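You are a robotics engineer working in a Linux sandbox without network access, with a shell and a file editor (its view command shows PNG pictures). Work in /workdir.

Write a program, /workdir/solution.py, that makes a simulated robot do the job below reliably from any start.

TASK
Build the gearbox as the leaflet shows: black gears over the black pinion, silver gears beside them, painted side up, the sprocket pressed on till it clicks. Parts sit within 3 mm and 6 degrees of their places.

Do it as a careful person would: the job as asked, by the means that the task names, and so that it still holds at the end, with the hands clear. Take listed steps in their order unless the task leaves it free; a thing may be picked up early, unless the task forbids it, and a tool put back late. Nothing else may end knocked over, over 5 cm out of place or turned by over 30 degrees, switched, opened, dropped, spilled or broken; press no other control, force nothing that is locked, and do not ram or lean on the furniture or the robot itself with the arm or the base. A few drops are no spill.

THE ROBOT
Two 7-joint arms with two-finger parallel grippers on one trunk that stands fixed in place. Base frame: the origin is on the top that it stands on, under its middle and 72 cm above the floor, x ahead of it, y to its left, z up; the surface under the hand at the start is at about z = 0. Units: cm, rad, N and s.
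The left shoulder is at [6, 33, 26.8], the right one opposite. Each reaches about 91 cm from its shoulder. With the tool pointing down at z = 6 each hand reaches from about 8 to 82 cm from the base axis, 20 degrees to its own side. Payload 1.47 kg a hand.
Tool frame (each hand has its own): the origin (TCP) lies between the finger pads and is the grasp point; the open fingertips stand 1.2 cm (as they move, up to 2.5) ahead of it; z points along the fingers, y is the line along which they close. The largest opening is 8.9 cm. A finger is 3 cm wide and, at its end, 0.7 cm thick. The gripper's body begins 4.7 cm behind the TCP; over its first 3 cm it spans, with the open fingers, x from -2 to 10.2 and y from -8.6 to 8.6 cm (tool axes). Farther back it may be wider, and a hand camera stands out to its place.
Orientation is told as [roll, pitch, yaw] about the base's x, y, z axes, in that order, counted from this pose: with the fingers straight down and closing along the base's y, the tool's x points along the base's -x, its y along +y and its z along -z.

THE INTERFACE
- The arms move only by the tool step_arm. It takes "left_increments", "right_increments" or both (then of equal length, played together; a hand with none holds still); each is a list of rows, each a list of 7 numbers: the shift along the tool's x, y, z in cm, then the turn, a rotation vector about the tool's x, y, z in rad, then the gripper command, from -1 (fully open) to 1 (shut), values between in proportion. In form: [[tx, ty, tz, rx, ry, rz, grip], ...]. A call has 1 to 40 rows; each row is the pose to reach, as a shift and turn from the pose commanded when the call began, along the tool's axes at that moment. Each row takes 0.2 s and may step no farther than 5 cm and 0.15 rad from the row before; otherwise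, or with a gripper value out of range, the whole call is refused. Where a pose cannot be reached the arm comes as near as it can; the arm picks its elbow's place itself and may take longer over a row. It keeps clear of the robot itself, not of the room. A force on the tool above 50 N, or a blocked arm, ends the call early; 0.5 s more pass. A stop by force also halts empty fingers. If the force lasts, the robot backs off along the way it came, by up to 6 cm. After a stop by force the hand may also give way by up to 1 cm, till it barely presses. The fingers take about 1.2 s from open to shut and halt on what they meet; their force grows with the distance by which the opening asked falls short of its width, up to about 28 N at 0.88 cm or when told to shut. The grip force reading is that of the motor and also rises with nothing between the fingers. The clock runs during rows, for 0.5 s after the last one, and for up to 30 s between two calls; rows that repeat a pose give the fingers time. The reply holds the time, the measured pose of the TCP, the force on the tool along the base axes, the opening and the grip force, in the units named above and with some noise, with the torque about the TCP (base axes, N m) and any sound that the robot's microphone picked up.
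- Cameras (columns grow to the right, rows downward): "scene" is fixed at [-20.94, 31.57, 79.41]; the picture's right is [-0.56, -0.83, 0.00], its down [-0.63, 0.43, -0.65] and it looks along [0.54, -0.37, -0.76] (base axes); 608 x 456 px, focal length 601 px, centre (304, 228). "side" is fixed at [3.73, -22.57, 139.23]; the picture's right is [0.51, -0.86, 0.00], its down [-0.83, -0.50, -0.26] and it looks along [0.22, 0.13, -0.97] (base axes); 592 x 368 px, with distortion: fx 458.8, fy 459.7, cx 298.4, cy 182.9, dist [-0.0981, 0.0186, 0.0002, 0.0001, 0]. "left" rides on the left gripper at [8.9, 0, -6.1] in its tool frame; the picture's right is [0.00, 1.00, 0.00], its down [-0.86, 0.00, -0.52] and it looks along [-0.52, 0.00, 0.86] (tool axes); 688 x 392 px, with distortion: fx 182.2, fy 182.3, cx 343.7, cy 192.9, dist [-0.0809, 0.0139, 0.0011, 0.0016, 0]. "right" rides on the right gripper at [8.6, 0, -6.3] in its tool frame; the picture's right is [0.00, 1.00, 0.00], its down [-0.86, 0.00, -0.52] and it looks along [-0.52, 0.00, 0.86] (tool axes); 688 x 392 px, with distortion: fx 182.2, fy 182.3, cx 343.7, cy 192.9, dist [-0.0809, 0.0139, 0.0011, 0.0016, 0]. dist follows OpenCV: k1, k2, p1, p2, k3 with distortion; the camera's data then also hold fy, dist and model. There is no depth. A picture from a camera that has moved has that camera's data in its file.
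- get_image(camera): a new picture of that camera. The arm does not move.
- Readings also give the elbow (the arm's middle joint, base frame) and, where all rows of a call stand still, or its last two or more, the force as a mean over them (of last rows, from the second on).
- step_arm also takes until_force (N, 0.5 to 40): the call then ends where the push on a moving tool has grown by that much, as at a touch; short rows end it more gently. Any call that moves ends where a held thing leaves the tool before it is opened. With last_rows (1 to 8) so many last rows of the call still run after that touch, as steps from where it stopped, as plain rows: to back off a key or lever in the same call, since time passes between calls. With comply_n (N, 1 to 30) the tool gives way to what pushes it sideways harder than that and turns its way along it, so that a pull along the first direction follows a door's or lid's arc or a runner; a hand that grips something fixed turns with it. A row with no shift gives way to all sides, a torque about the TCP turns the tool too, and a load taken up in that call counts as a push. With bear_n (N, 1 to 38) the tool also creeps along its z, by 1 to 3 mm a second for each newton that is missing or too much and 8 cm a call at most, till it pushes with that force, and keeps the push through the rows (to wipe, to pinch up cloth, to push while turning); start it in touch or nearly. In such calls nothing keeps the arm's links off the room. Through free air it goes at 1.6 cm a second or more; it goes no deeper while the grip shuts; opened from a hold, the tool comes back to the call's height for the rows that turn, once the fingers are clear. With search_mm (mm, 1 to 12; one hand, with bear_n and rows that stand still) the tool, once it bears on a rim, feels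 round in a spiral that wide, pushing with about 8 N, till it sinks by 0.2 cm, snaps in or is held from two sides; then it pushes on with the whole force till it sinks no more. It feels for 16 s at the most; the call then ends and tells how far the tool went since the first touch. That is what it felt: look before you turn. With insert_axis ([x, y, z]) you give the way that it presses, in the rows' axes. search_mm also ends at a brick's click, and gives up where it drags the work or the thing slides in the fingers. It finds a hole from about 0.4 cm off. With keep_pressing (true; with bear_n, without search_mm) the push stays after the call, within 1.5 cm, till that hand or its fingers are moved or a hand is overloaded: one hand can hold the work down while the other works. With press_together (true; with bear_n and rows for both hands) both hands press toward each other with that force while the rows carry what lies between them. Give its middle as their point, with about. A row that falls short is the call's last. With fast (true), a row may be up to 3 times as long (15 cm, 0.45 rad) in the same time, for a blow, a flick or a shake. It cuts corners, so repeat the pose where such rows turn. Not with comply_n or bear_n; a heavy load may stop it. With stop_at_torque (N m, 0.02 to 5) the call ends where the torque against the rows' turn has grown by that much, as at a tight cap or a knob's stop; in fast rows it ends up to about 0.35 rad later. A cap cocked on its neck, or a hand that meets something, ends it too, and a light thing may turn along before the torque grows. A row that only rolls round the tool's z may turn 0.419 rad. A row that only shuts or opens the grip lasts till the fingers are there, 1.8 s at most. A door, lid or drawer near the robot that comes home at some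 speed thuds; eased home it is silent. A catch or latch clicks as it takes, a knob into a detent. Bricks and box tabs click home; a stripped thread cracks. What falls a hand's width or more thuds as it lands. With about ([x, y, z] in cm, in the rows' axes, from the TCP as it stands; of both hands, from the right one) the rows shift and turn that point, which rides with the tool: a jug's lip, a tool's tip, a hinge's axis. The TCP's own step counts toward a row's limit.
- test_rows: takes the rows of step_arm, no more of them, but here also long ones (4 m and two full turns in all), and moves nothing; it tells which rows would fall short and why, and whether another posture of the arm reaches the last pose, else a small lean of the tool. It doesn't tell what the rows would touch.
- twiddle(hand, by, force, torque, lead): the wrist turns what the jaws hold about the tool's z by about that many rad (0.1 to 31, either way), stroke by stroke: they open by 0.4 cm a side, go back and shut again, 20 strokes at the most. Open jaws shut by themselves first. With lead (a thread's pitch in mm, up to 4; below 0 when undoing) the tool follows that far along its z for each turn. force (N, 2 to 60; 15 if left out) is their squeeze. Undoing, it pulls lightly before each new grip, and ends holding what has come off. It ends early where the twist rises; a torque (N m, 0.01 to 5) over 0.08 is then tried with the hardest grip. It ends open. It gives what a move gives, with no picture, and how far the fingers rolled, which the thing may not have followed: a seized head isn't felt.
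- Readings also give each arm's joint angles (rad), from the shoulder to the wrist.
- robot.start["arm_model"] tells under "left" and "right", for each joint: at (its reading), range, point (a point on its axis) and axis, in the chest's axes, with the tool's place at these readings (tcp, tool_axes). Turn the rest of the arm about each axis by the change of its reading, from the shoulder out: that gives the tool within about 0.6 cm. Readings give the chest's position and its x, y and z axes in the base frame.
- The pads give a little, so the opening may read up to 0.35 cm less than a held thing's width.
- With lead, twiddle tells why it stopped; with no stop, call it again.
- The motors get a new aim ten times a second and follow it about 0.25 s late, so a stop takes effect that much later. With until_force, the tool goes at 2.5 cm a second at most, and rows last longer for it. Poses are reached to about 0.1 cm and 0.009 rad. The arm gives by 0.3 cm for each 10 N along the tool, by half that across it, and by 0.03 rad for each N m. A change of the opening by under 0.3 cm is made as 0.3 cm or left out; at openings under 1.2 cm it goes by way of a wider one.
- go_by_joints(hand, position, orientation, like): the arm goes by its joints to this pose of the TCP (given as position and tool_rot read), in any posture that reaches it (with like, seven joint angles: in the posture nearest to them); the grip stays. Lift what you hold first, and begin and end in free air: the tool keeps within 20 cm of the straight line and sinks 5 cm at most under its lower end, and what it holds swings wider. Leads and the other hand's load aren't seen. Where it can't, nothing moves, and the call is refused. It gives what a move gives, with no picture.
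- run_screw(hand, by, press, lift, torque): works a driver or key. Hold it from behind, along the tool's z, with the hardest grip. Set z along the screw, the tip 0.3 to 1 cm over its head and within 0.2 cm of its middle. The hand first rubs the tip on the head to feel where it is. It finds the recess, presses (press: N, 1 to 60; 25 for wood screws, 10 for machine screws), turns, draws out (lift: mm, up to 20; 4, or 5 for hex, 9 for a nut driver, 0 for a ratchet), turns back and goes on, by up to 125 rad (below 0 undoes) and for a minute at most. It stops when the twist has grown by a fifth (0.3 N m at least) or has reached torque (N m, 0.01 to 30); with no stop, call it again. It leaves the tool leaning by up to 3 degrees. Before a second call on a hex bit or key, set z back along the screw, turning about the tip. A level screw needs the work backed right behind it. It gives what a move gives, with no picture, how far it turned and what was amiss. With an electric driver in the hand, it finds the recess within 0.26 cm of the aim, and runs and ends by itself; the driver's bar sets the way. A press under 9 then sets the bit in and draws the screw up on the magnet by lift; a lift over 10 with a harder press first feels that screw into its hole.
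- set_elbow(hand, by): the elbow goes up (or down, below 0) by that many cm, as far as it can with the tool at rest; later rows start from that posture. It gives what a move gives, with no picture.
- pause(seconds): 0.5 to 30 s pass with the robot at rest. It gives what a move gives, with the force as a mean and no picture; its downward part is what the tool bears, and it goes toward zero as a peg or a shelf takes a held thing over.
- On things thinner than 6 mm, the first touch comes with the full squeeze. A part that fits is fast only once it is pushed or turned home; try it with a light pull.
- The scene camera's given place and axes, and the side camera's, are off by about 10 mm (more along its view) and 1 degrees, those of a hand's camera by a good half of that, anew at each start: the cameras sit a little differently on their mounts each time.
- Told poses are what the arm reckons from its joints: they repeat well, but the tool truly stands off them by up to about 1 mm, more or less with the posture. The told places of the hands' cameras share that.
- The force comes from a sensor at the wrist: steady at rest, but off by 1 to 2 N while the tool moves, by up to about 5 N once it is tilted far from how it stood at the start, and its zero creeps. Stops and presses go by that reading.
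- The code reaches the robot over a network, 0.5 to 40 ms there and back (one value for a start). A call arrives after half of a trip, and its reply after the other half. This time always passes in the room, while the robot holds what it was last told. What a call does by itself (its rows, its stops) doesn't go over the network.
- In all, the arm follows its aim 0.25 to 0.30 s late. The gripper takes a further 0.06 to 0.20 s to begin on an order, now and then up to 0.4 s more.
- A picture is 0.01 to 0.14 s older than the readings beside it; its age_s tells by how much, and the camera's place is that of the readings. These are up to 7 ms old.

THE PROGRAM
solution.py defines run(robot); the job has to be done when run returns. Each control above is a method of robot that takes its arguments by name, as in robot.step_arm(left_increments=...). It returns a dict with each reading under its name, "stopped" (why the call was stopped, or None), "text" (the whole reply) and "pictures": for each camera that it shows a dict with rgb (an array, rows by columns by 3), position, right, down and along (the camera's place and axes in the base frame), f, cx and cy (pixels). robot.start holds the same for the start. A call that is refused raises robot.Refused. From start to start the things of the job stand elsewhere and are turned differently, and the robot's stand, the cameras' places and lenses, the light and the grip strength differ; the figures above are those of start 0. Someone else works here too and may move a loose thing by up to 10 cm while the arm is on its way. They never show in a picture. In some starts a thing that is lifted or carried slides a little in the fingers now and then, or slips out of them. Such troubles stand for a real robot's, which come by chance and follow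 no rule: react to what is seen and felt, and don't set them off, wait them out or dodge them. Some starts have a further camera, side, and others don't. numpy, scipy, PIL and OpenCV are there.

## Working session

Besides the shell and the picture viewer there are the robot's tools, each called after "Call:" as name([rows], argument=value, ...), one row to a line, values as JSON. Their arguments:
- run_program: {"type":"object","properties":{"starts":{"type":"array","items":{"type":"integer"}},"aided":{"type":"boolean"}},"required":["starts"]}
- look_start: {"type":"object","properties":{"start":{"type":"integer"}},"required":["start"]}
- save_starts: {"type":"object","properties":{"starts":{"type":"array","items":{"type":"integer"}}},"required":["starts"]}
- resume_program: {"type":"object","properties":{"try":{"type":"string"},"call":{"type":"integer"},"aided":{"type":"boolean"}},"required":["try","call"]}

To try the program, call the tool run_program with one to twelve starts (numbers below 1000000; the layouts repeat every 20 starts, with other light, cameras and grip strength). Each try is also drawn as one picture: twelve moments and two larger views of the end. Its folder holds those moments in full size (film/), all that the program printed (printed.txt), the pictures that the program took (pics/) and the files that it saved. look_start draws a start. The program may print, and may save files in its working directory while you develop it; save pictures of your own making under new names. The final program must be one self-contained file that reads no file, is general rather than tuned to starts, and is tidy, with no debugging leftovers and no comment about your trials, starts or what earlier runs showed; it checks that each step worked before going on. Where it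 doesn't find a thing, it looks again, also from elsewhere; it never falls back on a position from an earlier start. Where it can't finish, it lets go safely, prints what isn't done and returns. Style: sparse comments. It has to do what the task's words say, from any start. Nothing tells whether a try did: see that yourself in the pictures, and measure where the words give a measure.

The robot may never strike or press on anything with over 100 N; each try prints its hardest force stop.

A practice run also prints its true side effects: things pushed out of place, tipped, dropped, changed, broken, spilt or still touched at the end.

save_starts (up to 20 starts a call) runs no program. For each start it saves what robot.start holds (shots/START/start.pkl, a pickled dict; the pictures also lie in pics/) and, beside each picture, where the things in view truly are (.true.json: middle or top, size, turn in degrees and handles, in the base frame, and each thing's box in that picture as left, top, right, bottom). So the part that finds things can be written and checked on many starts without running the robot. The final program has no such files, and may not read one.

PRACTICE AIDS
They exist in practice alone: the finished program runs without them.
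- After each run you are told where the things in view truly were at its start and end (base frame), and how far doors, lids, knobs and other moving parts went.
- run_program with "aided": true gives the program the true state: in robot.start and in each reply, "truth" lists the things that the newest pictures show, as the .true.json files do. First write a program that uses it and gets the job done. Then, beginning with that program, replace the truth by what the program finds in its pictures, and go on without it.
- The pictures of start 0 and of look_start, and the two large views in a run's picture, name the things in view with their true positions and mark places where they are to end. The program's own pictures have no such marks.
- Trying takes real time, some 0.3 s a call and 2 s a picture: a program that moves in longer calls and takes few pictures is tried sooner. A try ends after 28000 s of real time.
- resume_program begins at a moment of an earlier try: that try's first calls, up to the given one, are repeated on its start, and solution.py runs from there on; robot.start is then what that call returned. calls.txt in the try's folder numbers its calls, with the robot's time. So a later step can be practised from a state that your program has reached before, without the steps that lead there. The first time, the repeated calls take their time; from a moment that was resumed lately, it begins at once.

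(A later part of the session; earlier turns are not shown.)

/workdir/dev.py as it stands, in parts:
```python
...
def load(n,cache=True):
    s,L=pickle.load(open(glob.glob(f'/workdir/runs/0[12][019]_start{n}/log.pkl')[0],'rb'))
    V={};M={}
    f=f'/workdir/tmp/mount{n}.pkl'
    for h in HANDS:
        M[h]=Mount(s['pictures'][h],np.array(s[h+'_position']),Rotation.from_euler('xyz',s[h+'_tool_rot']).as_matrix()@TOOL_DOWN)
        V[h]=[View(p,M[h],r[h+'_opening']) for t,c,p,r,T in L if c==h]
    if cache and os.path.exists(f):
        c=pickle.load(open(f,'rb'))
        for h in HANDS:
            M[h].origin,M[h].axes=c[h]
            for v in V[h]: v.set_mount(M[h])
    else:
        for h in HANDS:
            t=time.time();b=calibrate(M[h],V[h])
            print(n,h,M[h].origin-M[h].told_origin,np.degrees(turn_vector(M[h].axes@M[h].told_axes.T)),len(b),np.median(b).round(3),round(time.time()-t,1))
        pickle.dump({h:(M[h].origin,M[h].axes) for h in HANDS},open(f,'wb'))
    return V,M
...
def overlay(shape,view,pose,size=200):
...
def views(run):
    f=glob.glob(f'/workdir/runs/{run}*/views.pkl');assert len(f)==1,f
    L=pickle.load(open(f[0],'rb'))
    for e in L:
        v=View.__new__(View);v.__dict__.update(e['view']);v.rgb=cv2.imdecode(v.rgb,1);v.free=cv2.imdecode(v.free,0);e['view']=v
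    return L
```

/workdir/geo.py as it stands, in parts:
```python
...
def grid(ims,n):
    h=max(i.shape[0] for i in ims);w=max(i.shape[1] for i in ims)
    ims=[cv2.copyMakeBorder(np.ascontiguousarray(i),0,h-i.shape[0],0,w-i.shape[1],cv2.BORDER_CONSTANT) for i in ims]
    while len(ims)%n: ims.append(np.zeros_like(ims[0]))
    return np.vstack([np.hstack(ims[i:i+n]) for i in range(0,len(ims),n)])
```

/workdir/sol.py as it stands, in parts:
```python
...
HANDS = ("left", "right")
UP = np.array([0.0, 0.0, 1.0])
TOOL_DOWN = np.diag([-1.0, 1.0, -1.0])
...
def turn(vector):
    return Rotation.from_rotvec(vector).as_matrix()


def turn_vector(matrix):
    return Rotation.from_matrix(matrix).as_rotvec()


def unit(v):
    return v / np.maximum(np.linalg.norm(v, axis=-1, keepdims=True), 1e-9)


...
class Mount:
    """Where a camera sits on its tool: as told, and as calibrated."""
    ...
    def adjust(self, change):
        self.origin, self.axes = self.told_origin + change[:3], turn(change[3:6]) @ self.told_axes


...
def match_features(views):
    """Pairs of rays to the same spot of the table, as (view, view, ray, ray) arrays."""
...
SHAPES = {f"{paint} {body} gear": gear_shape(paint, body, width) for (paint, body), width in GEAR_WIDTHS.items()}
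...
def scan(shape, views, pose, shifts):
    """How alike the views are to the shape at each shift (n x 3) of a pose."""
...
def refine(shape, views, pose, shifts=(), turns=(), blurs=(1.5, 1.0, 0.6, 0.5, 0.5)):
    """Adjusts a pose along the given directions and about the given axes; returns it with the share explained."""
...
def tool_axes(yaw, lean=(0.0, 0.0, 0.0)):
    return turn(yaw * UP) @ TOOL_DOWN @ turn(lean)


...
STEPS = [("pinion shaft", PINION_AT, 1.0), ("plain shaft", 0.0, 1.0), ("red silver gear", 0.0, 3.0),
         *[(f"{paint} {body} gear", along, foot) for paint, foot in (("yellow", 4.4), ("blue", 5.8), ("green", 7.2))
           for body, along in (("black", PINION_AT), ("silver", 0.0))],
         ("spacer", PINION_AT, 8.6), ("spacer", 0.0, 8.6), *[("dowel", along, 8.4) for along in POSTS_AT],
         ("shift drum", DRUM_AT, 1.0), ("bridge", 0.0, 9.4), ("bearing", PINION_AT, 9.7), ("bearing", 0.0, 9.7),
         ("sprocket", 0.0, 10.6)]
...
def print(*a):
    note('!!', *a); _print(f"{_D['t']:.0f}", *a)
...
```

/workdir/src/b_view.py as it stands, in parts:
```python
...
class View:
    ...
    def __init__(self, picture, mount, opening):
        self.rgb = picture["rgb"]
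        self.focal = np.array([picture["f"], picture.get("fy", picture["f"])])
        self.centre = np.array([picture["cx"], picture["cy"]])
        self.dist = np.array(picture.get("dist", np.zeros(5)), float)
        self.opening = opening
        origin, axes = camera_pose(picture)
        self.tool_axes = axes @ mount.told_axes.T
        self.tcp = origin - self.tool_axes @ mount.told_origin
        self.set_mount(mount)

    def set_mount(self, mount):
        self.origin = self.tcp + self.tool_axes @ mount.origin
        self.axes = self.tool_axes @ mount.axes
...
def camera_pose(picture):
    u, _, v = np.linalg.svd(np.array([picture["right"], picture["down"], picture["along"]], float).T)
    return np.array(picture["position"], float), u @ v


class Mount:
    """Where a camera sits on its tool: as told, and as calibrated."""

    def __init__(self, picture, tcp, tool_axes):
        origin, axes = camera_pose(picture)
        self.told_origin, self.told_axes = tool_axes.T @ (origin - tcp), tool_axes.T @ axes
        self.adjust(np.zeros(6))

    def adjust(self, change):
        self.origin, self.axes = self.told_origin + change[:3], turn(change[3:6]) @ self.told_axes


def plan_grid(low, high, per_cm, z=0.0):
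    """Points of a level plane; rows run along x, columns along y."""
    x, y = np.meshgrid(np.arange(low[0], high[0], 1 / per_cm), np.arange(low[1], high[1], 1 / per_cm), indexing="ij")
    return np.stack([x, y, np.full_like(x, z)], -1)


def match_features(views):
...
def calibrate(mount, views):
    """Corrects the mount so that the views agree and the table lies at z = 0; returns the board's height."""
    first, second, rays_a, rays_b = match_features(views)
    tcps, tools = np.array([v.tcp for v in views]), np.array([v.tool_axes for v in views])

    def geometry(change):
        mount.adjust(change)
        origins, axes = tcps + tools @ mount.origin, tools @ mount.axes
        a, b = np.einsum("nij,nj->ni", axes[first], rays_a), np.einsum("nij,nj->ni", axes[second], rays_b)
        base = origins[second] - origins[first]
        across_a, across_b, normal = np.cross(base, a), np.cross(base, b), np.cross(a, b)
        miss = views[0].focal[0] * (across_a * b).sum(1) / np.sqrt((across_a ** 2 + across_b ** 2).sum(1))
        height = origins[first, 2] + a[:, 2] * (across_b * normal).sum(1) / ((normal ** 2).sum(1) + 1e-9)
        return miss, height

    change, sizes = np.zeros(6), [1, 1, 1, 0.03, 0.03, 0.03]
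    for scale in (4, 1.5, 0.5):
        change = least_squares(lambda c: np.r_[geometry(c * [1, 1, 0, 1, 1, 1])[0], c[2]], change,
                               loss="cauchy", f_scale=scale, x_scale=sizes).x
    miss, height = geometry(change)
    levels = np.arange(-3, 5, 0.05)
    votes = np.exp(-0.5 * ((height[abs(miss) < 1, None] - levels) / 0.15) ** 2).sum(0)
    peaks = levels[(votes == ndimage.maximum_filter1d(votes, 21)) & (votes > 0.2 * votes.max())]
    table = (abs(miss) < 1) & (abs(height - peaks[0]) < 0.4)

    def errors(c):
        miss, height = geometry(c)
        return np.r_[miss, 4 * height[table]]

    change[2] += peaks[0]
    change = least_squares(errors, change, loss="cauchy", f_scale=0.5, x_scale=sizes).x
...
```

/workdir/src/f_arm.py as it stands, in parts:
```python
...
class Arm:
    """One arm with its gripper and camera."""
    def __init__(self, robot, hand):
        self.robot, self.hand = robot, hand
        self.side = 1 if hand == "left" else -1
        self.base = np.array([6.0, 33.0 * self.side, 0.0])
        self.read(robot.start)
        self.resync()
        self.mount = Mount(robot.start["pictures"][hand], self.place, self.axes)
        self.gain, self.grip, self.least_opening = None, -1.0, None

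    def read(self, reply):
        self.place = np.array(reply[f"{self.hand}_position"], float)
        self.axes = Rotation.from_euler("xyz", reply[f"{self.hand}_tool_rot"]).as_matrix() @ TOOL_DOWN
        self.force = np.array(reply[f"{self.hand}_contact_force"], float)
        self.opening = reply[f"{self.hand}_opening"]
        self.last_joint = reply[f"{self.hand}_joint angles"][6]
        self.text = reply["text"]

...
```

```bash
cd /workdir; cut -c1-210 runs/022_start0/notes.txt | head -150
```

```text
65 v21 survey 103 18 [('bearing', [20.2, -25.6, 1.3], 48, 0.64)]
65 v21 grasp pinion shaft [43.92 -0.01 6.60] 0.00 right 0.91 [43.92 -0.01 11.50] [50.27 0.72 11.50 2.29 0.00 0.00 0.00] True
101 v22 last look [-0.02 0.09 0.00] 0.78 0.79
107 v22 grip 1.48 [0.50 0.20 0.00] [0.01 -0.01 0.03]
112 v23 case [28.32 -6.97 1.38] -0.00 0.90 0.85
118 v24 case [28.38 -6.99 1.48] -0.00 0.86 0.87
118 v24 held [0.01 0.00 9.63] fit [-0.07 0.09 -0.00] 0.73 free [-0.02 0.09 -0.06] 0.12
123 v24 thread [0.00 0.00] [0.01 0.05] [0.10 0.05] 1.01 True [0.80 0.30 0.80]
129 v25 case [28.33 -6.96 1.46] -0.00 0.87 0.85
129 v25 inspect 0.00 0.76 0.76
129 v25 grasp plain shaft [43.93 -5.98 7.30] 0.00 right 0.82 [43.93 -5.98 11.80] [46.57 0.62 11.80 2.45 0.00 0.00 0.00] True
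133 v26 last look [-0.02 0.08 0.00] 0.69 0.57
139 v26 grip 1.48 [0.70 -0.30 0.10] [0.02 -0.05 0.07]
144 v27 case [28.29 -6.94 1.38] -0.00 0.89 0.85
150 v28 case [28.39 -6.97 1.45] -0.00 0.86 0.84
150 v28 held [0.04 0.03 9.97] fit [-0.12 0.05 0.00] 0.52 free [-0.13 0.05 0.00] -0.03
156 v28 thread [0.00 0.00] [-0.00 0.05] [0.05 0.06] 1.02 True [0.50 -0.30 0.30]
162 v29 case [28.33 -6.94 1.44] -0.00 0.86 0.87
162 v29 inspect -0.25 0.29 0.29
162 v29 grasp red silver gear [16.43 20.08 0.70] 0.00 right 1.94 [16.43 20.08 2.33] [54.10 1.38 2.33 1.38 0.00 0.00 0.00] True
171 v30 last look [-0.03 0.05 0.00] 0.86 0.88
177 v30 grip 5.56 [0.10 -1.10 1.10] [0.04 -0.07 -0.01]
183 v31 case [28.36 -6.94 1.44] -0.00 0.83 0.65
183 v31 held [0.03 0.00 2.32] fit [0.02 0.06 0.00] 0.74 free [-0.03 0.06 0.07] 0.65
194 v31 thread [0.00 0.00] [0.07 0.00] [-0.01 0.03] 5.25 False [1.00 0.60 -1.90]
200 v32 case [28.32 -6.96 1.46] -0.00 0.89 0.86
200 v32 inspect 0.00 0.76 0.76
200 v32 grasp yellow black gear [27.51 12.97 2.20] 0.00 right 1.71 [27.51 12.97 4.13] [50.75 1.13 4.13 1.92 0.00 0.00 0.00] True
208 v33 last look [-0.01 0.12 0.00] 0.86 0.87
214 v33 grip 3.12 [-0.10 0.00 0.50] [0.02 0.06 -0.00]
218 v34 case [28.38 -6.97 1.50] -0.00 0.86 0.82
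218 v34 held [-0.03 -0.00 2.63] fit [-0.04 0.06 -0.00] 0.69 free [0.15 0.06 -0.11] 2.47
228 v34 thread [0.00 0.00] [-0.04 -0.04] [0.05 -0.04] 4.97 False [1.10 0.50 -0.20]
235 v35 case [28.35 -6.97 1.44] -0.00 0.85 0.84
235 v35 inspect 0.00 0.75 0.75
235 v35 grasp yellow silver gear [33.39 10.48 2.20] 0.00 right 0.90 [33.39 10.48 3.95] [51.38 1.01 3.95 2.32 0.00 0.00 0.00] True
242 v36 !! yellow silver gear: it is no longer where it was 0.05
259 v39 grasp yellow silver gear [28.93 12.81 2.20] 0.00 left 1.25 [28.93 12.81 3.95] [30.55 -0.72 3.95 4.91 0.00 0.00 0.00] True
267 v40 last look [0.02 0.04 0.00] 0.93 0.91
272 v40 grip 4.88 [-0.20 0.20 0.50] [-0.00 0.02 0.01]
280 v41 case [28.37 -7.03 1.45] -0.00 0.62 0.55
280 v41 held [-0.02 -0.00 2.46] fit [0.12 0.01 0.00] 0.78 free [0.16 0.00 -0.01] 1.16
291 v41 thread [0.00 0.00] [-0.02 0.01] [-0.01 0.00] 5.16 False [1.40 0.80 -0.30]
297 v42 case [28.37 -7.06 1.50] -0.00 0.89 0.83
297 v42 inspect 0.00 0.80 0.80
303 v42 grasp blue black gear [33.47 -34.58 2.20] 0.00 right 0.43 [33.47 -34.58 4.09] [27.51 -0.06 4.09 2.30 0.00 0.00 0.00] True
310 v43 last look [0.02 -0.05 0.00] 0.92 0.93
316 v43 grip 3.72 [0.10 -0.20 0.90] [0.08 0.00 0.01]
322 v44 case [28.36 -6.94 1.48] -0.00 0.81 0.78
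322 v44 held [-0.07 0.00 2.60] fit [0.04 0.06 -0.00] 0.66 free [0.17 0.06 -0.08] 2.02
331 v44 thread [0.00 0.00] [-0.03 -0.06] [0.06 0.01] 5.82 False [-0.30 -1.90 5.50]
338 v45 case [28.35 -6.95 1.45] -0.00 0.89 0.84
338 v45 inspect 0.00 0.78 0.78
338 v45 grasp blue silver gear [36.31 18.36 2.20] 0.00 right 1.06 [36.31 18.36 4.03] [59.64 1.04 4.03 2.35 0.00 0.00 0.00] True
346 v46 last look [-0.00 0.17 0.00] 0.82 0.85
352 v46 grip 4.28 [0.40 -0.30 0.60] [-0.00 0.03 0.02]
357 v47 case [28.32 -6.93 1.44] -0.00 0.82 0.72
357 v47 held [-0.02 0.00 2.55] fit [-0.04 0.06 0.00] 0.75 free [-0.11 0.06 0.06] 0.14
367 v47 thread [0.00 0.00] [-0.00 -0.03] [0.09 0.07] 5.90 False [0.40 -1.00 5.30]
373 v48 case [28.32 -6.94 1.43] -0.00 0.89 0.86
373 v48 inspect 0.00 0.73 0.73
373 v48 grasp green black gear [45.29 16.47 2.20] 0.00 right 1.13 [45.29 16.47 4.00] [63.18 0.90 4.00 2.47 0.00 0.00 0.00] True
381 v49 last look [0.01 0.16 0.00] 0.84 0.86
387 v49 grip 4.48 [0.40 -0.10 0.40] [0.02 -0.02 0.04]
392 v50 case [28.36 -6.93 1.48] -0.00 0.85 0.80
392 v50 held [0.05 -0.00 2.54] fit [0.03 0.06 0.00] 0.63 free [0.11 0.06 -0.04] 1.53
400 v50 thread [0.00 0.00] [-0.01 0.04] [0.08 0.02] 7.28 False [-0.40 -1.60 4.80]
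407 v51 case [28.31 -6.94 1.46] -0.00 0.86 0.84
407 v51 inspect 0.00 0.72 0.72
407 v51 grasp green silver gear [36.31 -24.06 2.20] 0.00 right 1.49 [36.31 -24.06 4.10] [31.60 0.29 4.10 3.43 0.00 0.00 0.00] True
416 v52 last look [0.14 -0.07 0.00] 0.87 0.89
421 v52 grip 3.52 [0.40 -0.20 0.70] [-0.02 0.01 -0.00]
428 v53 case [28.32 -6.95 1.45] -0.00 0.84 0.78
428 v53 held [0.01 -0.00 2.60] fit [0.14 0.05 0.00] 0.70 free [0.29 0.05 -0.12] 0.97
436 v53 thread [0.00 0.00] [0.02 0.05] [0.10 -0.04] 7.28 False [-0.30 -2.60 5.70]
442 v54 case [28.31 -6.94 1.44] -0.00 0.90 0.86
442 v54 inspect 0.00 0.73 0.73
447 v54 grasp spacer [50.11 23.24 1.85] 0.00 left 2.82 [50.11 23.24 4.14] [45.18 -0.22 4.14 1.79 0.00 0.00 0.00] True
456 v55 last look [-0.00 -0.01 0.00] 0.83 0.86
460 v55 grip 2.24 [-0.20 0.10 0.90] [0.01 -0.08 0.02]
466 v56 case [28.37 -7.03 1.46] -0.00 0.75 0.73
466 v56 held [-0.08 -0.00 2.66] fit [0.02 -0.01 0.00] 0.74 free [-0.05 -0.00 0.05] -1.82
473 v56 thread [0.00 0.00] [0.04 -0.03] [0.06 -0.05] 8.62 False [-0.30 1.00 5.00]
479 v57 case [28.35 -7.04 1.43] -0.00 0.78 0.54
479 v57 inspect 0.00 0.52 0.52
479 v57 grasp spacer [18.48 11.63 0.35] 0.00 left 6.26 [18.08 11.63 2.64] [24.55 -1.06 2.64 1.06 0.00 0.00 0.00] True
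489 v58 last look [0.01 -0.06 0.00] 0.86 0.94
494 v58 grip 2.24 [0.00 0.00 0.80] [-0.00 0.02 -0.01]
500 v59 case [28.37 -7.04 1.47] -0.00 0.90 0.83
500 v59 held [-0.39 0.00 2.63] fit [-0.05 0.01 0.00] 0.64 free [-0.21 0.01 0.14] -2.71
508 v59 thread [0.00 0.00] [0.04 0.03] [0.06 -0.06] 8.60 False [-0.30 1.20 5.70]
514 v60 case [28.38 -7.05 1.52] -0.00 0.90 0.83
514 v60 inspect 0.00 0.54 0.54
514 v60 grasp dowel [23.84 -22.69 3.00] 0.00 left 1.77 [23.84 -22.69 5.68] [58.48 -1.26 5.68 2.57 0.00 0.00 0.00] True
522 v61 last look [0.03 -0.23 0.00] 0.76 0.74
527 v61 grip 0.80 [-0.10 -0.10 1.30] [0.03 0.06 -0.02]
532 v62 case [28.35 -7.04 1.44] -0.00 0.87 0.86
532 v62 held [0.06 0.01 3.76] fit [-0.17 -0.03 0.00] 0.70 free [-0.99 0.01 1.10] 4.91
537 v62 thread [0.00 0.00] [0.00 0.03] [0.04 -0.05] 9.27 True [1.00 -1.60 0.40]
566 v62 pressed 0.87 [-0.05 0.04 0.29] [-0.10 0.30 0.80]
568 v63 case [28.35 -7.06 1.43] -0.00 0.86 0.73
568 v63 inspect -0.10 0.48 0.47
568 v63 grasp dowel [23.81 -26.86 3.00] 0.00 left 1.12 [23.81 -26.86 5.68] [62.45 -1.28 5.68 2.33 0.00 0.00 0.00] True
576 v64 last look [0.02 -0.29 0.00] 0.82 0.73
581 v64 grip 0.80 [0.20 0.20 0.90] [-0.01 -0.06 -0.01]
586 v65 case [28.38 -7.04 1.48] -0.00 0.87 0.86
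586 v65 held [-0.05 0.01 3.77] fit [-0.18 0.15 -0.00] 0.56 free [0.47 0.12 -0.25] 11.33
591 v65 thread [0.00 0.00] [-0.02 -0.01] [0.04 -0.11] 9.21 True [0.30 -0.60 1.40]
620 v65 pressed 0.83 [-0.00 -0.04 0.23] [0.10 0.10 0.90]
623 v66 case [28.39 -7.04 1.51] -0.00 0.85 0.77
623 v66 inspect 0.00 0.31 0.31
623 v66 grasp shift drum [43.91 -12.41 6.80] 0.00 left 1.06 [43.91 -12.41 10.16] [59.15 -0.88 10.16 2.45 0.00 0.00 0.00] True
626 v67 last look [-0.02 -0.18 0.00] 0.62 0.58
633 v67 grip 3.20 [0.70 0.00 1.20] [0.02 0.05 0.02]
638 v68 case [28.38 -7.05 1.52] -0.00 0.77 0.77
644 v69 case [28.38 -7.06 1.49] -0.00 0.79 0.74
644 v69 held [0.07 -0.01 8.28] fit [0.18 0.03 -0.00] 0.22 free [0.32 0.03 0.17] 2.13
649 v69 thread [0.00 0.00] [0.01 -0.03] [0.08 -0.04] 1.00 False [0.70 0.80 3.80]
656 v70 case [28.38 -7.04 1.50] -0.00 0.79 0.77
656 v70 inspect -0.25 0.38 0.38
662 v70 grasp bridge [42.36 -30.92 2.63] 0.00 right 0.81 [42.36 -30.92 4.23] [36.42 0.06 4.23 1.63 0.00 0.00 0.00] True
670 v71 last look [0.05 -0.11 0.00] 0.64 0.59
675 v71 grip 4.36 [0.30 -0.50 1.00] [-0.01 -0.02 -0.01]
682 v72 case [28.30 -6.95 1.45] -0.00 0.78 0.69
682 v72 held [0.02 0.00 2.04] fit [-0.04 -0.03 0.00] 0.29 free [-0.02 -0.02 -0.11] -0.52
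688 v72 thread [0.00 0.00] [0.06 0.02] [0.11 0.02] 9.82 True [2.20 1.00 -0.90]
692 v72 thread [0.14 0.00] [0.05 0.02] [0.13 -0.00] 9.29 False [1.00 0.10 1.70]
698 v73 case [28.32 -6.96 1.47] -0.00 0.84 0.75
698 v73 inspect -0.15 0.53 0.52
698 v73 grasp bearing [48.99 -27.93 1.95] 0.00 right 2.48 [48.99 -27.93 4.31] [43.28 0.12 4.31 1.95 0.00 0.00 0.00] True
707 v74 last look [0.05 -0.03 0.00] 0.84 0.91
712 v74 grip 3.16 [0.50 -0.60 1.00] [0.00 0.04 0.02]
718 v75 case [28.33 -6.96 1.48] -0.00 0.85 0.74
718 v75 held [-0.04 0.00 2.83] fit [0.00 0.05 0.00] 0.57 free [0.05 0.05 -0.05] -0.04
722 v75 thread [0.00 0.00] [0.03 0.00] [0.04 0.04] 10.14 True [0.70 -0.60 1.00]
746 v75 text ['stopped in row 8 (right hand): the held thing left the tool; the commanded pose is now the measured one']
746 v75 !! bearing: the right arm was stopped: stopped in row 8 (right hand): the held thing left the tool; the commanded pose is now the measured one
752 v75 grasp bearing [20.18 -25.55 1.33] 48.44 left 24.51 [19.48 -25.55 3.86] [60.08 -1.34 3.86 4.49 0.00 0.17 0.00] False
763 v76 last look [0.02 -0.12 0.00] 0.76 0.68
769 v76 grip 3.12 [0.50 -0.10 1.20] [0.02 0.03 -0.03]
772 v76 test left hand would fall short: row 14, 15, 16, 17, 18, 19, 20 (row 14: the arm would meet the robot's body; short by 0.2 cm and 0.925 rad; another posture of the arm reaches the last pose)
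772 v76 set down [28.35 17.35 4.66] [45.00 -26.00] 12.36 -11.81
799 v79 grasp bearing [29.08 17.92 1.95] 0.00 left 1.12 [29.08 17.92 4.31] [27.57 -0.58 4.31 2.67 0.00 0.00 0.00] True
809 v80 last look [0.01 -0.06 0.00] 0.89 0.92
814 v80 grip 3.20 [0.20 -0.30 1.00] [-0.02 0.01 -0.02]
820 v81 case [28.38 -7.03 1.44] -0.00 0.82 0.81
820 v81 held [-0.01 0.00 2.79] fit [0.03 0.01 -0.00] 0.57 free [-0.07 0.02 0.10] -0.75
824 v81 thread [0.00 0.00] [0.00 -0.00] [0.03 -0.05] 10.66 True [0.10 -0.10 1.10]
827 v81 thread [0.14 0.00] [0.17 -0.00] [0.18 -0.00] 10.66 True [0.20 0.00 1.50]
830 v81 thread [0.07 0.12] [-0.02 0.16] [0.07 0.05] 10.67 True [0.00 0.00 1.30]
```

View /workdir/runs/022_start0/film.png

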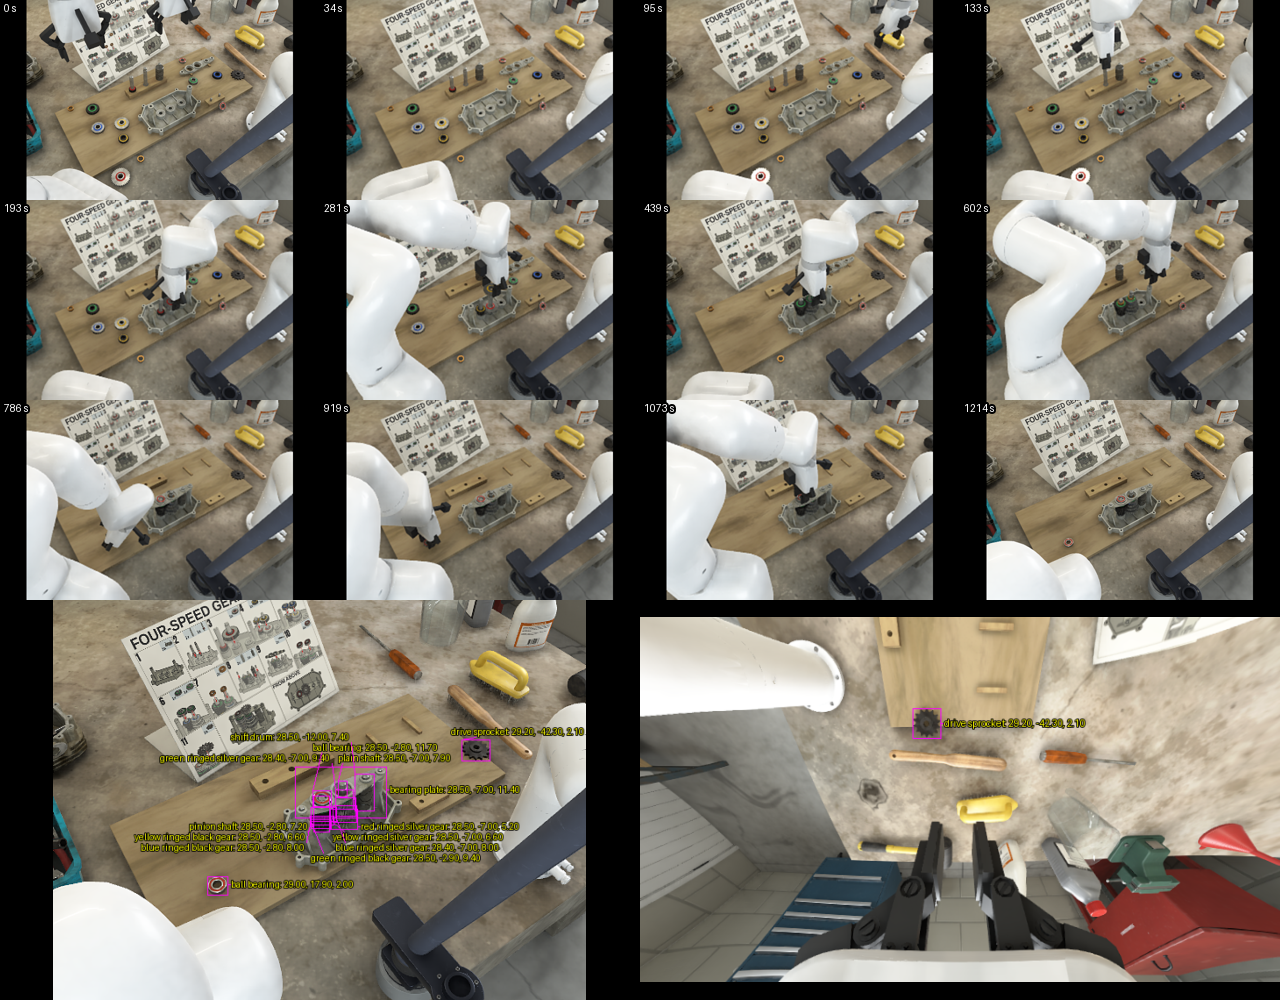

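```bash
cd /workdir && ls runs/022_start0 | head; ls runs/022_start0/pics | wc -l; sed -n 60,110p runs/022_start0/calls.txt | cut -c1-160; nproc; uptime
```

```text
calls.txt
film
film.png
notes.txt
pics
printed.txt
solution.py
views.pkl
202
60 117.6 s step_arm
61 117.6 s get_image
62 118.9 s step_arm
63 119.9 s step_arm
64 123.4 s step_arm
65 125.4 s step_arm
66 126.8 s step_arm
67 128.0 s step_arm
68 129.3 s step_arm
69 129.3 s get_image
70 129.8 s test_rows
71 131.4 s step_arm
72 132.8 s step_arm
73 132.8 s get_image
74 133.9 s step_arm
75 137.1 s step_arm
76 139.3 s step_arm
77 141.1 s step_arm
78 142.4 s step_arm
79 144.2 s step_arm
80 144.3 s get_image
81 145.4 s step_arm
82 150.1 s step_arm
83 150.1 s get_image
84 151.4 s step_arm
85 152.4 s step_arm
86 155.8 s step_arm
87 157.8 s step_arm
88 159.2 s step_arm
89 160.4 s step_arm
90 161.7 s step_arm
91 161.7 s get_image
92 162.2 s test_rows
93 165.4 s step_arm
94 171.4 s step_arm
95 171.4 s get_image
96 172.5 s step_arm
97 174.7 s step_arm
98 176.7 s step_arm
99 178.5 s step_arm
100 180.1 s step_arm
101 183.2 s step_arm
102 183.2 s get_image
103 184.8 s step_arm
104 185.8 s step_arm
105 193.2 s step_arm
106 194.4 s step_arm
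107 196.4 s step_arm
108 197.8 s step_arm
109 199.0 s step_arm
110 200.3 s step_arm
2
 08:58:25 up  5:54,  0 users,  load average: 0.00, 0.00, 0.00
```

```bash
cd /workdir && cat > t.py <<'EOF'
from dev import *
L=views('022')
s=pickle.load(open('shots/0/start.pkl','rb'))
for h,side in(('left',1),('right',-1)):
    V=[e['view'] for e in L[:22] if e['hand']==h]
    mount=Mount(s['pictures'][h],np.array(s[h+'_position']),Rotation.from_euler('xyz',s[h+'_tool_rot']).as_matrix()@TOOL_DOWN)
    first,second,ra,rb=match_features(V)
    T0=np.array([v.tcp for v in V]);R0=np.array([v.tool_axes for v in V])
    out=(T0-[6,33*side,0])*[1,1,0];d=np.linalg.norm(out,axis=1);out=unit(out);tan=np.cross(UP,out)
    def geo(c):
        mount.adjust(c[:6])
        w=tan*(c[6]+c[9]*(d[:,None]-40)/20)+out*c[7]
        R=turn(w)@R0;T=T0+UP*c[8]*(d[:,None]-40)/20+out*c[10]+tan*c[11]
        o,A=T+R@mount.origin,R@mount.axes
        a,b=np.einsum("nij,nj->ni",A[first],ra),np.einsum("nij,nj->ni",A[second],rb)
        base=o[second]-o[first];aa,ab,n=np.cross(base,a),np.cross(base,b),np.cross(a,b)
        return 182*(aa*b).sum(1)/np.sqrt((aa**2+ab**2).sum(1)), o[first,2]+a[:,2]*(ab*n).sum(1)/((n**2).sum(1)+1e-9)
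    c0=np.zeros(12);c0[:3]=V[0].tool_axes.T@(V[0].origin-V[0].tcp)-mount.told_origin;c0[3:6]=turn_vector(V[0].tool_axes.T@V[0].axes@mount.told_axes.T)
    m,z=geo(c0);ok=abs(m)<1.5;tab=ok&(abs(z)<0.4);brd=ok&(abs(z-1.5)<0.3)
    print(h,len(m),ok.sum(),tab.sum(),brd.sum())
    for free in([],[6],[6,7],[6,7,8],[6,7,10,11],[6,7,8,9,10,11]):
        k=np.zeros(12);k[:6]=1;k[free]=1
        def err(c):
            m,z=geo(c*k);return np.r_[m[ok],4*z[tab],c*(1-k)]
        r=least_squares(err,c0,loss='cauchy',f_scale=0.5,x_scale=[1,1,1,.03,.03,.03,.03,.03,1,.03,1,1])
        c=r.x;m,z=geo(c*k)
        print('  ',free,round(r.cost,1),c[:3],np.degrees(c[3:6]),'tilt',np.degrees(c[[6,7,9]]),'shift',c[[8,10,11]],'board',np.median(z[brd]).round(2),'mad',np.median(abs(m[ok])).round(3))
EOF
OMP_NUM_THREADS=1 python3 t.py; python3 -c "
import pickle
s=pickle.load(open('/workdir/shots/0/start.pkl','rb'));print(s['arm_model']['right'])"
```

```text
0 left 2213 1443 941 153
0    [] 122.7 [-0.75 -0.29 -0.78] [-0.25  0.35 -0.03] tilt [0. 0. 0.] shift [0. 0. 0.] board 1.46 mad 0.206
0    [6] 122.3 [-0.74 -0.29 -0.79] [-0.25  0.34 -0.02] tilt [-0.04  0.    0.  ] shift [0. 0. 0.] board 1.46 mad 0.207
0    [6, 7] 122.0 [-0.75 -0.3  -0.8 ] [-0.27  0.36 -0.05] tilt [-0.05  0.05  0.  ] shift [0. 0. 0.] board 1.47 mad 0.205
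0    [6, 7, 8] 122.0 [-0.75 -0.3  -0.8 ] [-0.27  0.36 -0.05] tilt [-0.05  0.05  0.  ] shift [0. 0. 0.] board 1.47 mad 0.205
0    [6, 7, 10, 11] 121.3 [-0.76 -0.3  -0.78] [-0.28  0.36 -0.02] tilt [-0.08  0.08 -0.  ] shift [ 0.   -0.03 -0.03] board 1.47 mad 0.206
0    [6, 7, 8, 9, 10, 11] 120.8 [-0.79 -0.31 -0.72] [-0.28  0.38 -0.03] tilt [-0.03  0.08  0.15] shift [ 0.01 -0.14 -0.03] board 1.47 mad 0.199
0 right 2944 2279 1430 374
0    [] 180.5 [-0.02  0.04 -0.04] [-0.32  0.08 -0.3 ] tilt [0. 0. 0.] shift [0. 0. 0.] board 1.46 mad 0.206
0    [6] 157.8 [ 0.06  0.04 -0.12] [-0.27 -0.02 -0.35] tilt [-0.27  0.    0.  ] shift [0. 0. 0.] board 1.48 mad 0.183
0    [6, 7] 149.3 [ 0.04  0.08 -0.13] [-0.24  0.03 -0.26] tilt [-0.27 -0.17  0.  ] shift [0. 0. 0.] board 1.49 mad 0.174
0    [6, 7, 8] 148.9 [ 0.04  0.07 -0.13] [-0.24  0.03 -0.27] tilt [-0.26 -0.16  0.  ] shift [0.02 0.   0.  ] board 1.49 mad 0.179
0    [6, 7, 10, 11] 145.5 [ 0.06  0.09 -0.16] [-0.25  0.01 -0.17] tilt [-0.24 -0.13  0.  ] shift [ 0.    0.05 -0.08] board 1.49 mad 0.17
0    [6, 7, 8, 9, 10, 11] 144.2 [ 0.03  0.09 -0.11] [-0.25  0.01 -0.15] tilt [-0.18 -0.12  0.12] shift [ 0.03 -0.04 -0.09] board 1.5 mad 0.173
{'at': [1.08856, -0.39532, -0.4112, 2.10801, -0.15481, 1.4029, -2.40245], 'range': [[-3.05433, 3.05433], [-2.02458, 2.05949], [-3.05433, 3.05433], [-0.05236, 3.15905], [-3.05433, 3.05433], [-1.65806, 3.10669], [-3.05433, 3.05433]], 'point': [[6.0, -33.0, 0.0], [6.0, -33.0, 0.0], [0.77, -43.0, 27.04], [4.68, -40.04, 28.9], [31.55, -17.49, 30.65], [31.55, -17.49, 30.65], [37.17, -12.41, 20.94]], 'axis': [[0.0, 0.0, 1.0], [-0.8859, 0.4638, 0.0], [-0.1787, -0.3412, 0.9228], [-0.6411, 0.7519, 0.1539], [0.7327, 0.6593, -0.169], [-0.6686, 0.7436, 0.002], [-0.0027, 0.0003, -1.0]], 'slides': [False, False, False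, False, False, False, False], 'tcp': [37.13, -12.4, 5.96], 'tool_axes': [[-1.0, 0.0067, 0.0027], [0.0067, 1.0, 0.0003], [-0.0027, 0.0003, -1.0]]}
```

```bash
cd /workdir && python3 - <<'EOF'
s=open('src/b_view.py').read()
s=s.replace('''        self.tool_axes = axes @ mount.told_axes.T
        self.tcp = origin - self.tool_axes @ mount.told_origin
        self.set_mount(mount)

    def set_mount(self, mount):
        self.origin''','''        self.told_tool = axes @ mount.told_axes.T
        self.tcp = origin - self.told_tool @ mount.told_origin
        self.set_mount(mount)

    def set_mount(self, mount):
        self.tool_axes = mount.true_tool(self.tcp, self.told_tool)
        self.origin''')
a=s.index('class Mount:');b=s.index('def plan_grid')
s=s[:a]+'''class Mount:
    """Where a camera sits on its tool, and how the tool droops from the pose that its arm tells."""

    def __init__(self, picture, tcp, axes, base):
        origin, camera = camera_pose(picture)
        self.told_origin, self.told_axes, self.base = axes.T @ (origin - tcp), axes.T @ camera, base
        self.adjust(np.zeros(8))

    def adjust(self, change):
        self.origin, self.axes = self.told_origin + change[:3], turn(change[3:6]) @ self.told_axes
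        self.droop = change[6:]

    def true_tool(self, tcp, axes):
        out = unit((tcp - self.base) * [1, 1, 0])
        return turn(self.droop[0] * np.cross(UP, out) + self.droop[1] * out) @ axes


'''+s[b:]
s=s.replace('''np.array([v.tool_axes for v in views])''','''np.array([v.told_tool for v in views])''')
s=s.replace('''        origins, axes = tcps + tools @ mount.origin, tools @ mount.axes
''','''        true = mount.true_tool(tcps, tools)
        origins, axes = tcps + true @ mount.origin, true @ mount.axes
''')
s=s.replace('''np.zeros(6), [1, 1, 1, 0.03, 0.03, 0.03]''','''np.zeros(8), [1] * 3 + [0.03] * 5''')
s=s.replace('''np.r_[geometry(c * [1, 1, 0, 1, 1, 1])[0], c[2]], change,
                               loss''','''np.r_[geometry(c * first_free)[0], c * (1 - first_free)], change,
                               loss''')
s=s.replace('''    for scale in (4, 1.5, 0.5):''','''    first_free = np.array([1, 1, 0, 1, 1, 1, 0, 0])
    for scale in (4, 1.5, 0.5):''')
s=s.replace('''    miss, height = geometry(change)
    for view in views:
        view.set_mount(mount)
    return height[(abs(miss) < 1) & (height > 0.8) & (height < 2.2)]''','''    mount.adjust(change)
    for view in views:
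        view.set_mount(mount)''')
s=s.replace('''so that the views agree and the table lies at z = 0; returns the board's height."""''','''so that the views agree and the table lies at z = 0."""''')
open('src/b_view.py','w').write(s)
s=open('src/f_arm.py').read()
s=s.replace('self.place, self.axes)\n        self.gain','self.place, self.axes, self.base)\n        self.gain')
open('src/f_arm.py','w').write(s)
s=open('dev.py').read()
s=s.replace("@TOOL_DOWN)\n","@TOOL_DOWN,np.array([6,33 if h=='left' else -33,0.]))\n")
s=s.replace("M[h].origin,M[h].axes=c[h]","M[h].origin,M[h].axes,M[h].droop=c[h]").replace("(M[h].origin,M[h].axes) for","(M[h].origin,M[h].axes,M[h].droop) for")
s=s.replace(",len(b),np.median(b).round(3),",",np.degrees(M[h].droop),")
open('dev.py','w').write(s)
EOF
rm tmp/mount*.pkl
cat > t.py <<'EOF'
from dev import *
L=views('022')
s=pickle.load(open('shots/0/start.pkl','rb'))
class R: start=s
A={h:Arm(R,h) for h in HANDS}
for e in L: e['view'].told_tool=e['view'].tool_axes
for h in HANDS:
    calibrate(A[h].mount,[e['view'] for e in L[:22] if e['hand']==h])
    print(A[h].mount.origin-A[h].mount.told_origin,np.degrees(A[h].mount.droop))
ims=[];ims2=[]
for i,e in enumerate(L[22:82],22):
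    v=e['view'];v.set_mount(A[e['hand']].mount)
    if e['by'] in('bring','inspect'):
        p,x=refine(SHAPES['lugs'],[v],e['case'],np.eye(3),[UP])
        o=f"{i} {e['hand'][0]} {e['by']} z{v.tcp[2]:.0f} case {p[0]} {x:.2f}"
        if e['held']:
            n,hp=e['held'];q=(v.tcp+v.tool_axes@hp[0],v.tool_axes@hp[1])
            f,x=refine(SHAPES[n],[v],q,v.tool_axes.T[:2]);o+=f"  {n} {(f[0]-q[0])@v.tool_axes} {x:.2f}"
            if v.tcp[2]<20: ims2.append(overlay(SHAPES[n],v,f,150))
        elif e['by']=='inspect':
            n,al,ft=STEPS[e['step']];ims.append(overlay(SHAPES[n],v,(p[0]+p[1]@[al,0,ft],p[1]),150))
        if e['held']: print(o)
cv2.imwrite('tmp/a.png',np.vstack([grid([cv2.copyMakeBorder(i,0,150-i.shape[0],0,300-i.shape[1],0) for i in x],5) for x in(ims,ims2)]))
EOF
OMP_NUM_THREADS=1 python3 t.py
```

```text
0 [-0.75 -0.3  -0.8 ] [-0.06  0.04]
0 [ 0.04  0.08 -0.13] [-0.28 -0.17]
0 23 r bring z25 case [28.42 -6.89  1.48] 0.85  pinion shaft [-0.08  0.13  0.  ] 0.68
0 24 r bring z15 case [28.44 -6.92  1.58] 0.88  pinion shaft [-0.09  0.12 -0.  ] 0.72
0 27 r bring z25 case [28.4  -6.87  1.49] 0.84  plain shaft [-0.18  0.09 -0.  ] 0.54
0 28 r bring z15 case [28.47 -6.91  1.54] 0.84  plain shaft [-0.2   0.08 -0.  ] 0.54
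0 31 r bring z18 case [28.45 -6.87  1.54] 0.65  red silver gear [-0.02  0.1   0.  ] 0.76
0 34 r bring z18 case [28.46 -6.9   1.6 ] 0.82  yellow black gear [-0.08  0.1  -0.  ] 0.69
0 41 l bring z18 case [28.38 -7.05  1.48] 0.55  yellow silver gear [0.11 0.01 0.  ] 0.78
0 44 r bring z18 case [28.44 -6.87  1.58] 0.80  blue black gear [0.   0.09 0.  ] 0.67
0 47 r bring z18 case [28.41 -6.87  1.52] 0.72  blue silver gear [-0.09  0.1  -0.  ] 0.75
0 50 r bring z18 case [28.45 -6.86  1.58] 0.80  green black gear [-0.01  0.09  0.  ] 0.64
0 53 r bring z18 case [28.41 -6.89  1.54] 0.79  green silver gear [ 0.1   0.08 -0.  ] 0.68
0 56 l bring z18 case [28.39 -7.04  1.48] 0.74  spacer [ 0.01  0.   -0.  ] 0.74
0 59 l bring z18 case [28.38 -7.05  1.49] 0.84  spacer [-0.06  0.01  0.  ] 0.64
0 62 l bring z19 case [28.37 -7.05  1.46] 0.86  dowel [-0.19 -0.02  0.  ] 0.70
0 65 l bring z19 case [28.39 -7.06  1.51] 0.85  dowel [-0.19  0.16  0.  ] 0.56
0 68 l bring z23 case [28.4  -7.06  1.52] 0.77  shift drum [-0.06  0.01 -0.  ] 0.33
0 69 l bring z14 case [28.38 -7.07  1.51] 0.74  shift drum [ 0.16  0.03 -0.  ] 0.22
0 72 r bring z18 case [28.39 -6.89  1.55] 0.70  bridge [-0.01  0.01 -0.  ] 0.23
0 75 r bring z18 case [28.42 -6.89  1.6 ] 0.75  bearing [-0.04  0.08  0.  ] 0.57
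0 81 l bring z18 case [28.4  -7.04  1.47] 0.81  bearing [0.02 0.02 0.  ] 0.57
```

View /workdir/tmp/a.png

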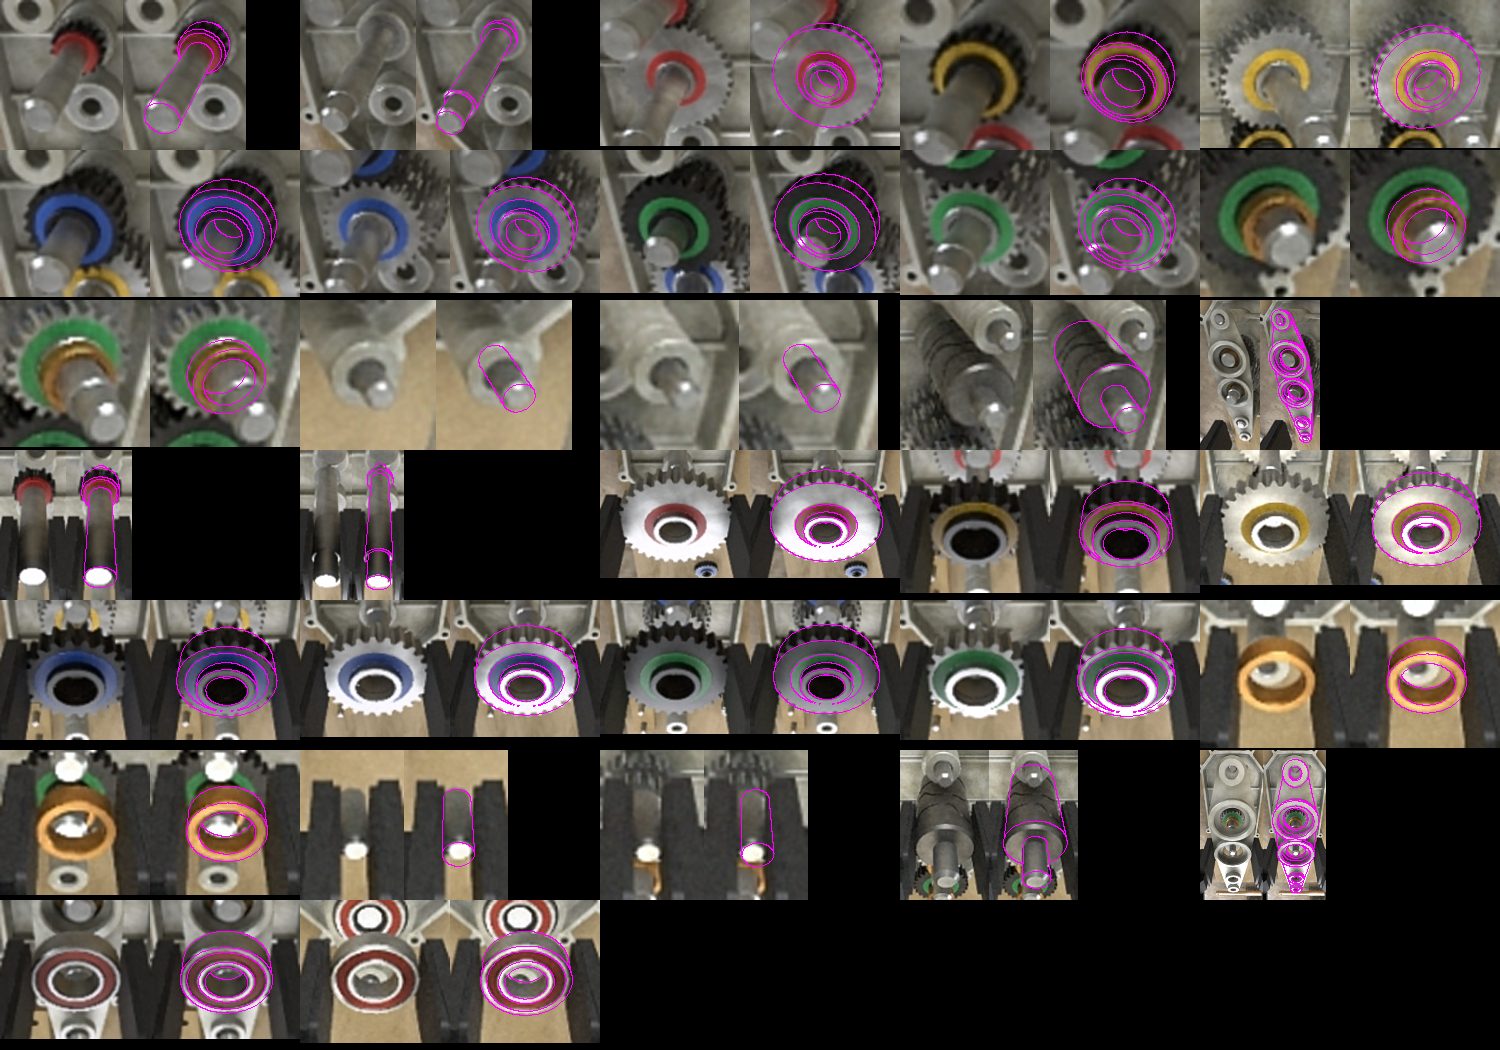

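```bash
cd /workdir && cat > t.py <<'EOF'
from dev import *
L=views('022')
I={}
for e in L:
    if e['by']=='inspect':
        v=e['view'];I[e['step']]=(v,refine(SHAPES['lugs'],[v],e['case'],np.eye(3),[UP])[0])
rises=np.arange(-0.5,3,0.05)
for k,(n,al,ft) in enumerate(STEPS[:16]):
    o=f'{n:20s}'
    for j in (k,k-1,k-2,k-3):
        if j not in I: o+=' '*28;continue
        v,p=I[j];pose=(p[0]+p[1]@[al,0,ft],p[1])
        s=scan(SHAPES[n],[v],pose,rises[:,None]*UP);x=refine(SHAPES[n],[v],pose,blurs=(0.5,))[1]
        o+=f' | {rises[s.argmax()]:5.2f} {s.max():.2f} home {s[6:15].max():.2f} ex {x:.2f}'
    print(o)
EOF
OMP_NUM_THREADS=1 python3 t.py
```

```text
0 pinion shaft         | -0.00 0.76 home 0.76 ex 0.72                                                                                    
0 plain shaft          | -0.25 0.29 home 0.29 ex 0.21 | -0.50 0.12 home 0.05 ex -0.00                                                        
0 red silver gear      | -0.00 0.76 home 0.76 ex 0.71 |  1.15 0.04 home 0.02 ex 0.06 |  2.85 0.05 home 0.02 ex 0.07                            
0 yellow black gear    | -0.00 0.75 home 0.75 ex 0.67 |  0.35 0.16 home 0.15 ex 0.17 |  0.35 0.17 home 0.16 ex 0.20 | -0.00 0.22 home 0.22 ex 0.21
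0 yellow silver gear   | -0.00 0.80 home 0.80 ex 0.70 | -0.50 0.09 home 0.02 ex 0.04 | -0.50 0.17 home 0.07 ex 0.08 |  1.70 0.05 home 0.02 ex 0.08
0 blue black gear      | -0.00 0.78 home 0.78 ex 0.66 |  1.75 0.10 home -0.01 ex 0.19 |  2.35 0.02 home -0.06 ex 0.14 |  1.95 0.11 home -0.00 ex 0.02
0 blue silver gear     | -0.00 0.73 home 0.73 ex 0.67 |  0.20 0.09 home 0.09 ex 0.09 |  0.50 0.06 home 0.04 ex 0.08 |  0.50 0.08 home 0.07 ex -0.04
0 green black gear     | -0.00 0.72 home 0.72 ex 0.53 | -0.50 0.09 home 0.08 ex 0.11 | -0.50 0.06 home 0.06 ex 0.02 |  0.20 0.10 home 0.10 ex -0.01
0 green silver gear    | -0.00 0.73 home 0.73 ex 0.66 | -0.00 0.07 home 0.07 ex 0.18 | -0.50 0.04 home 0.00 ex 0.31 | -0.50 0.06 home 0.05 ex -0.02
0 spacer               | -0.00 0.52 home 0.52 ex 0.42 | -0.25 0.10 home 0.10 ex 0.27 | -0.15 0.10 home 0.10 ex 0.18 |  1.60 0.14 home 0.01 ex 0.11
0 spacer               | -0.00 0.54 home 0.54 ex 0.47 | -0.25 0.16 home 0.16 ex 0.33 | -0.30 0.12 home 0.12 ex 0.22 | -0.00 0.10 home 0.10 ex 0.07
0 dowel                | -0.10 0.48 home 0.48 ex 0.29 | -0.50 0.30 home 0.14 ex 0.06 | -0.50 0.37 home 0.24 ex 0.14 |  0.35 0.16 home 0.15 ex 0.35
0 dowel                | -0.00 0.31 home 0.31 ex 0.34 | -0.50 0.00 home 0.00 ex 0.00 |  0.35 0.28 home 0.26 ex 0.30 | -0.10 0.19 home 0.19 ex 0.21
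0 shift drum           | -0.25 0.38 home 0.38 ex 0.23 |  0.70 0.03 home 0.00 ex 0.04 |  1.75 0.03 home -0.06 ex 0.08 | -0.50 0.09 home 0.09 ex 0.16
0 bridge               | -0.15 0.53 home 0.53 ex 0.33 | -0.50 0.05 home -0.01 ex 0.06 | -0.50 0.11 home 0.07 ex 0.04 | -0.50 0.05 home 0.03 ex 0.10
0 bearing                                          |  1.85 0.04 home -0.01 ex 0.54 | -0.50 0.11 home 0.08 ex 0.08 | -0.50 0.07 home 0.03 ex 0.07
```

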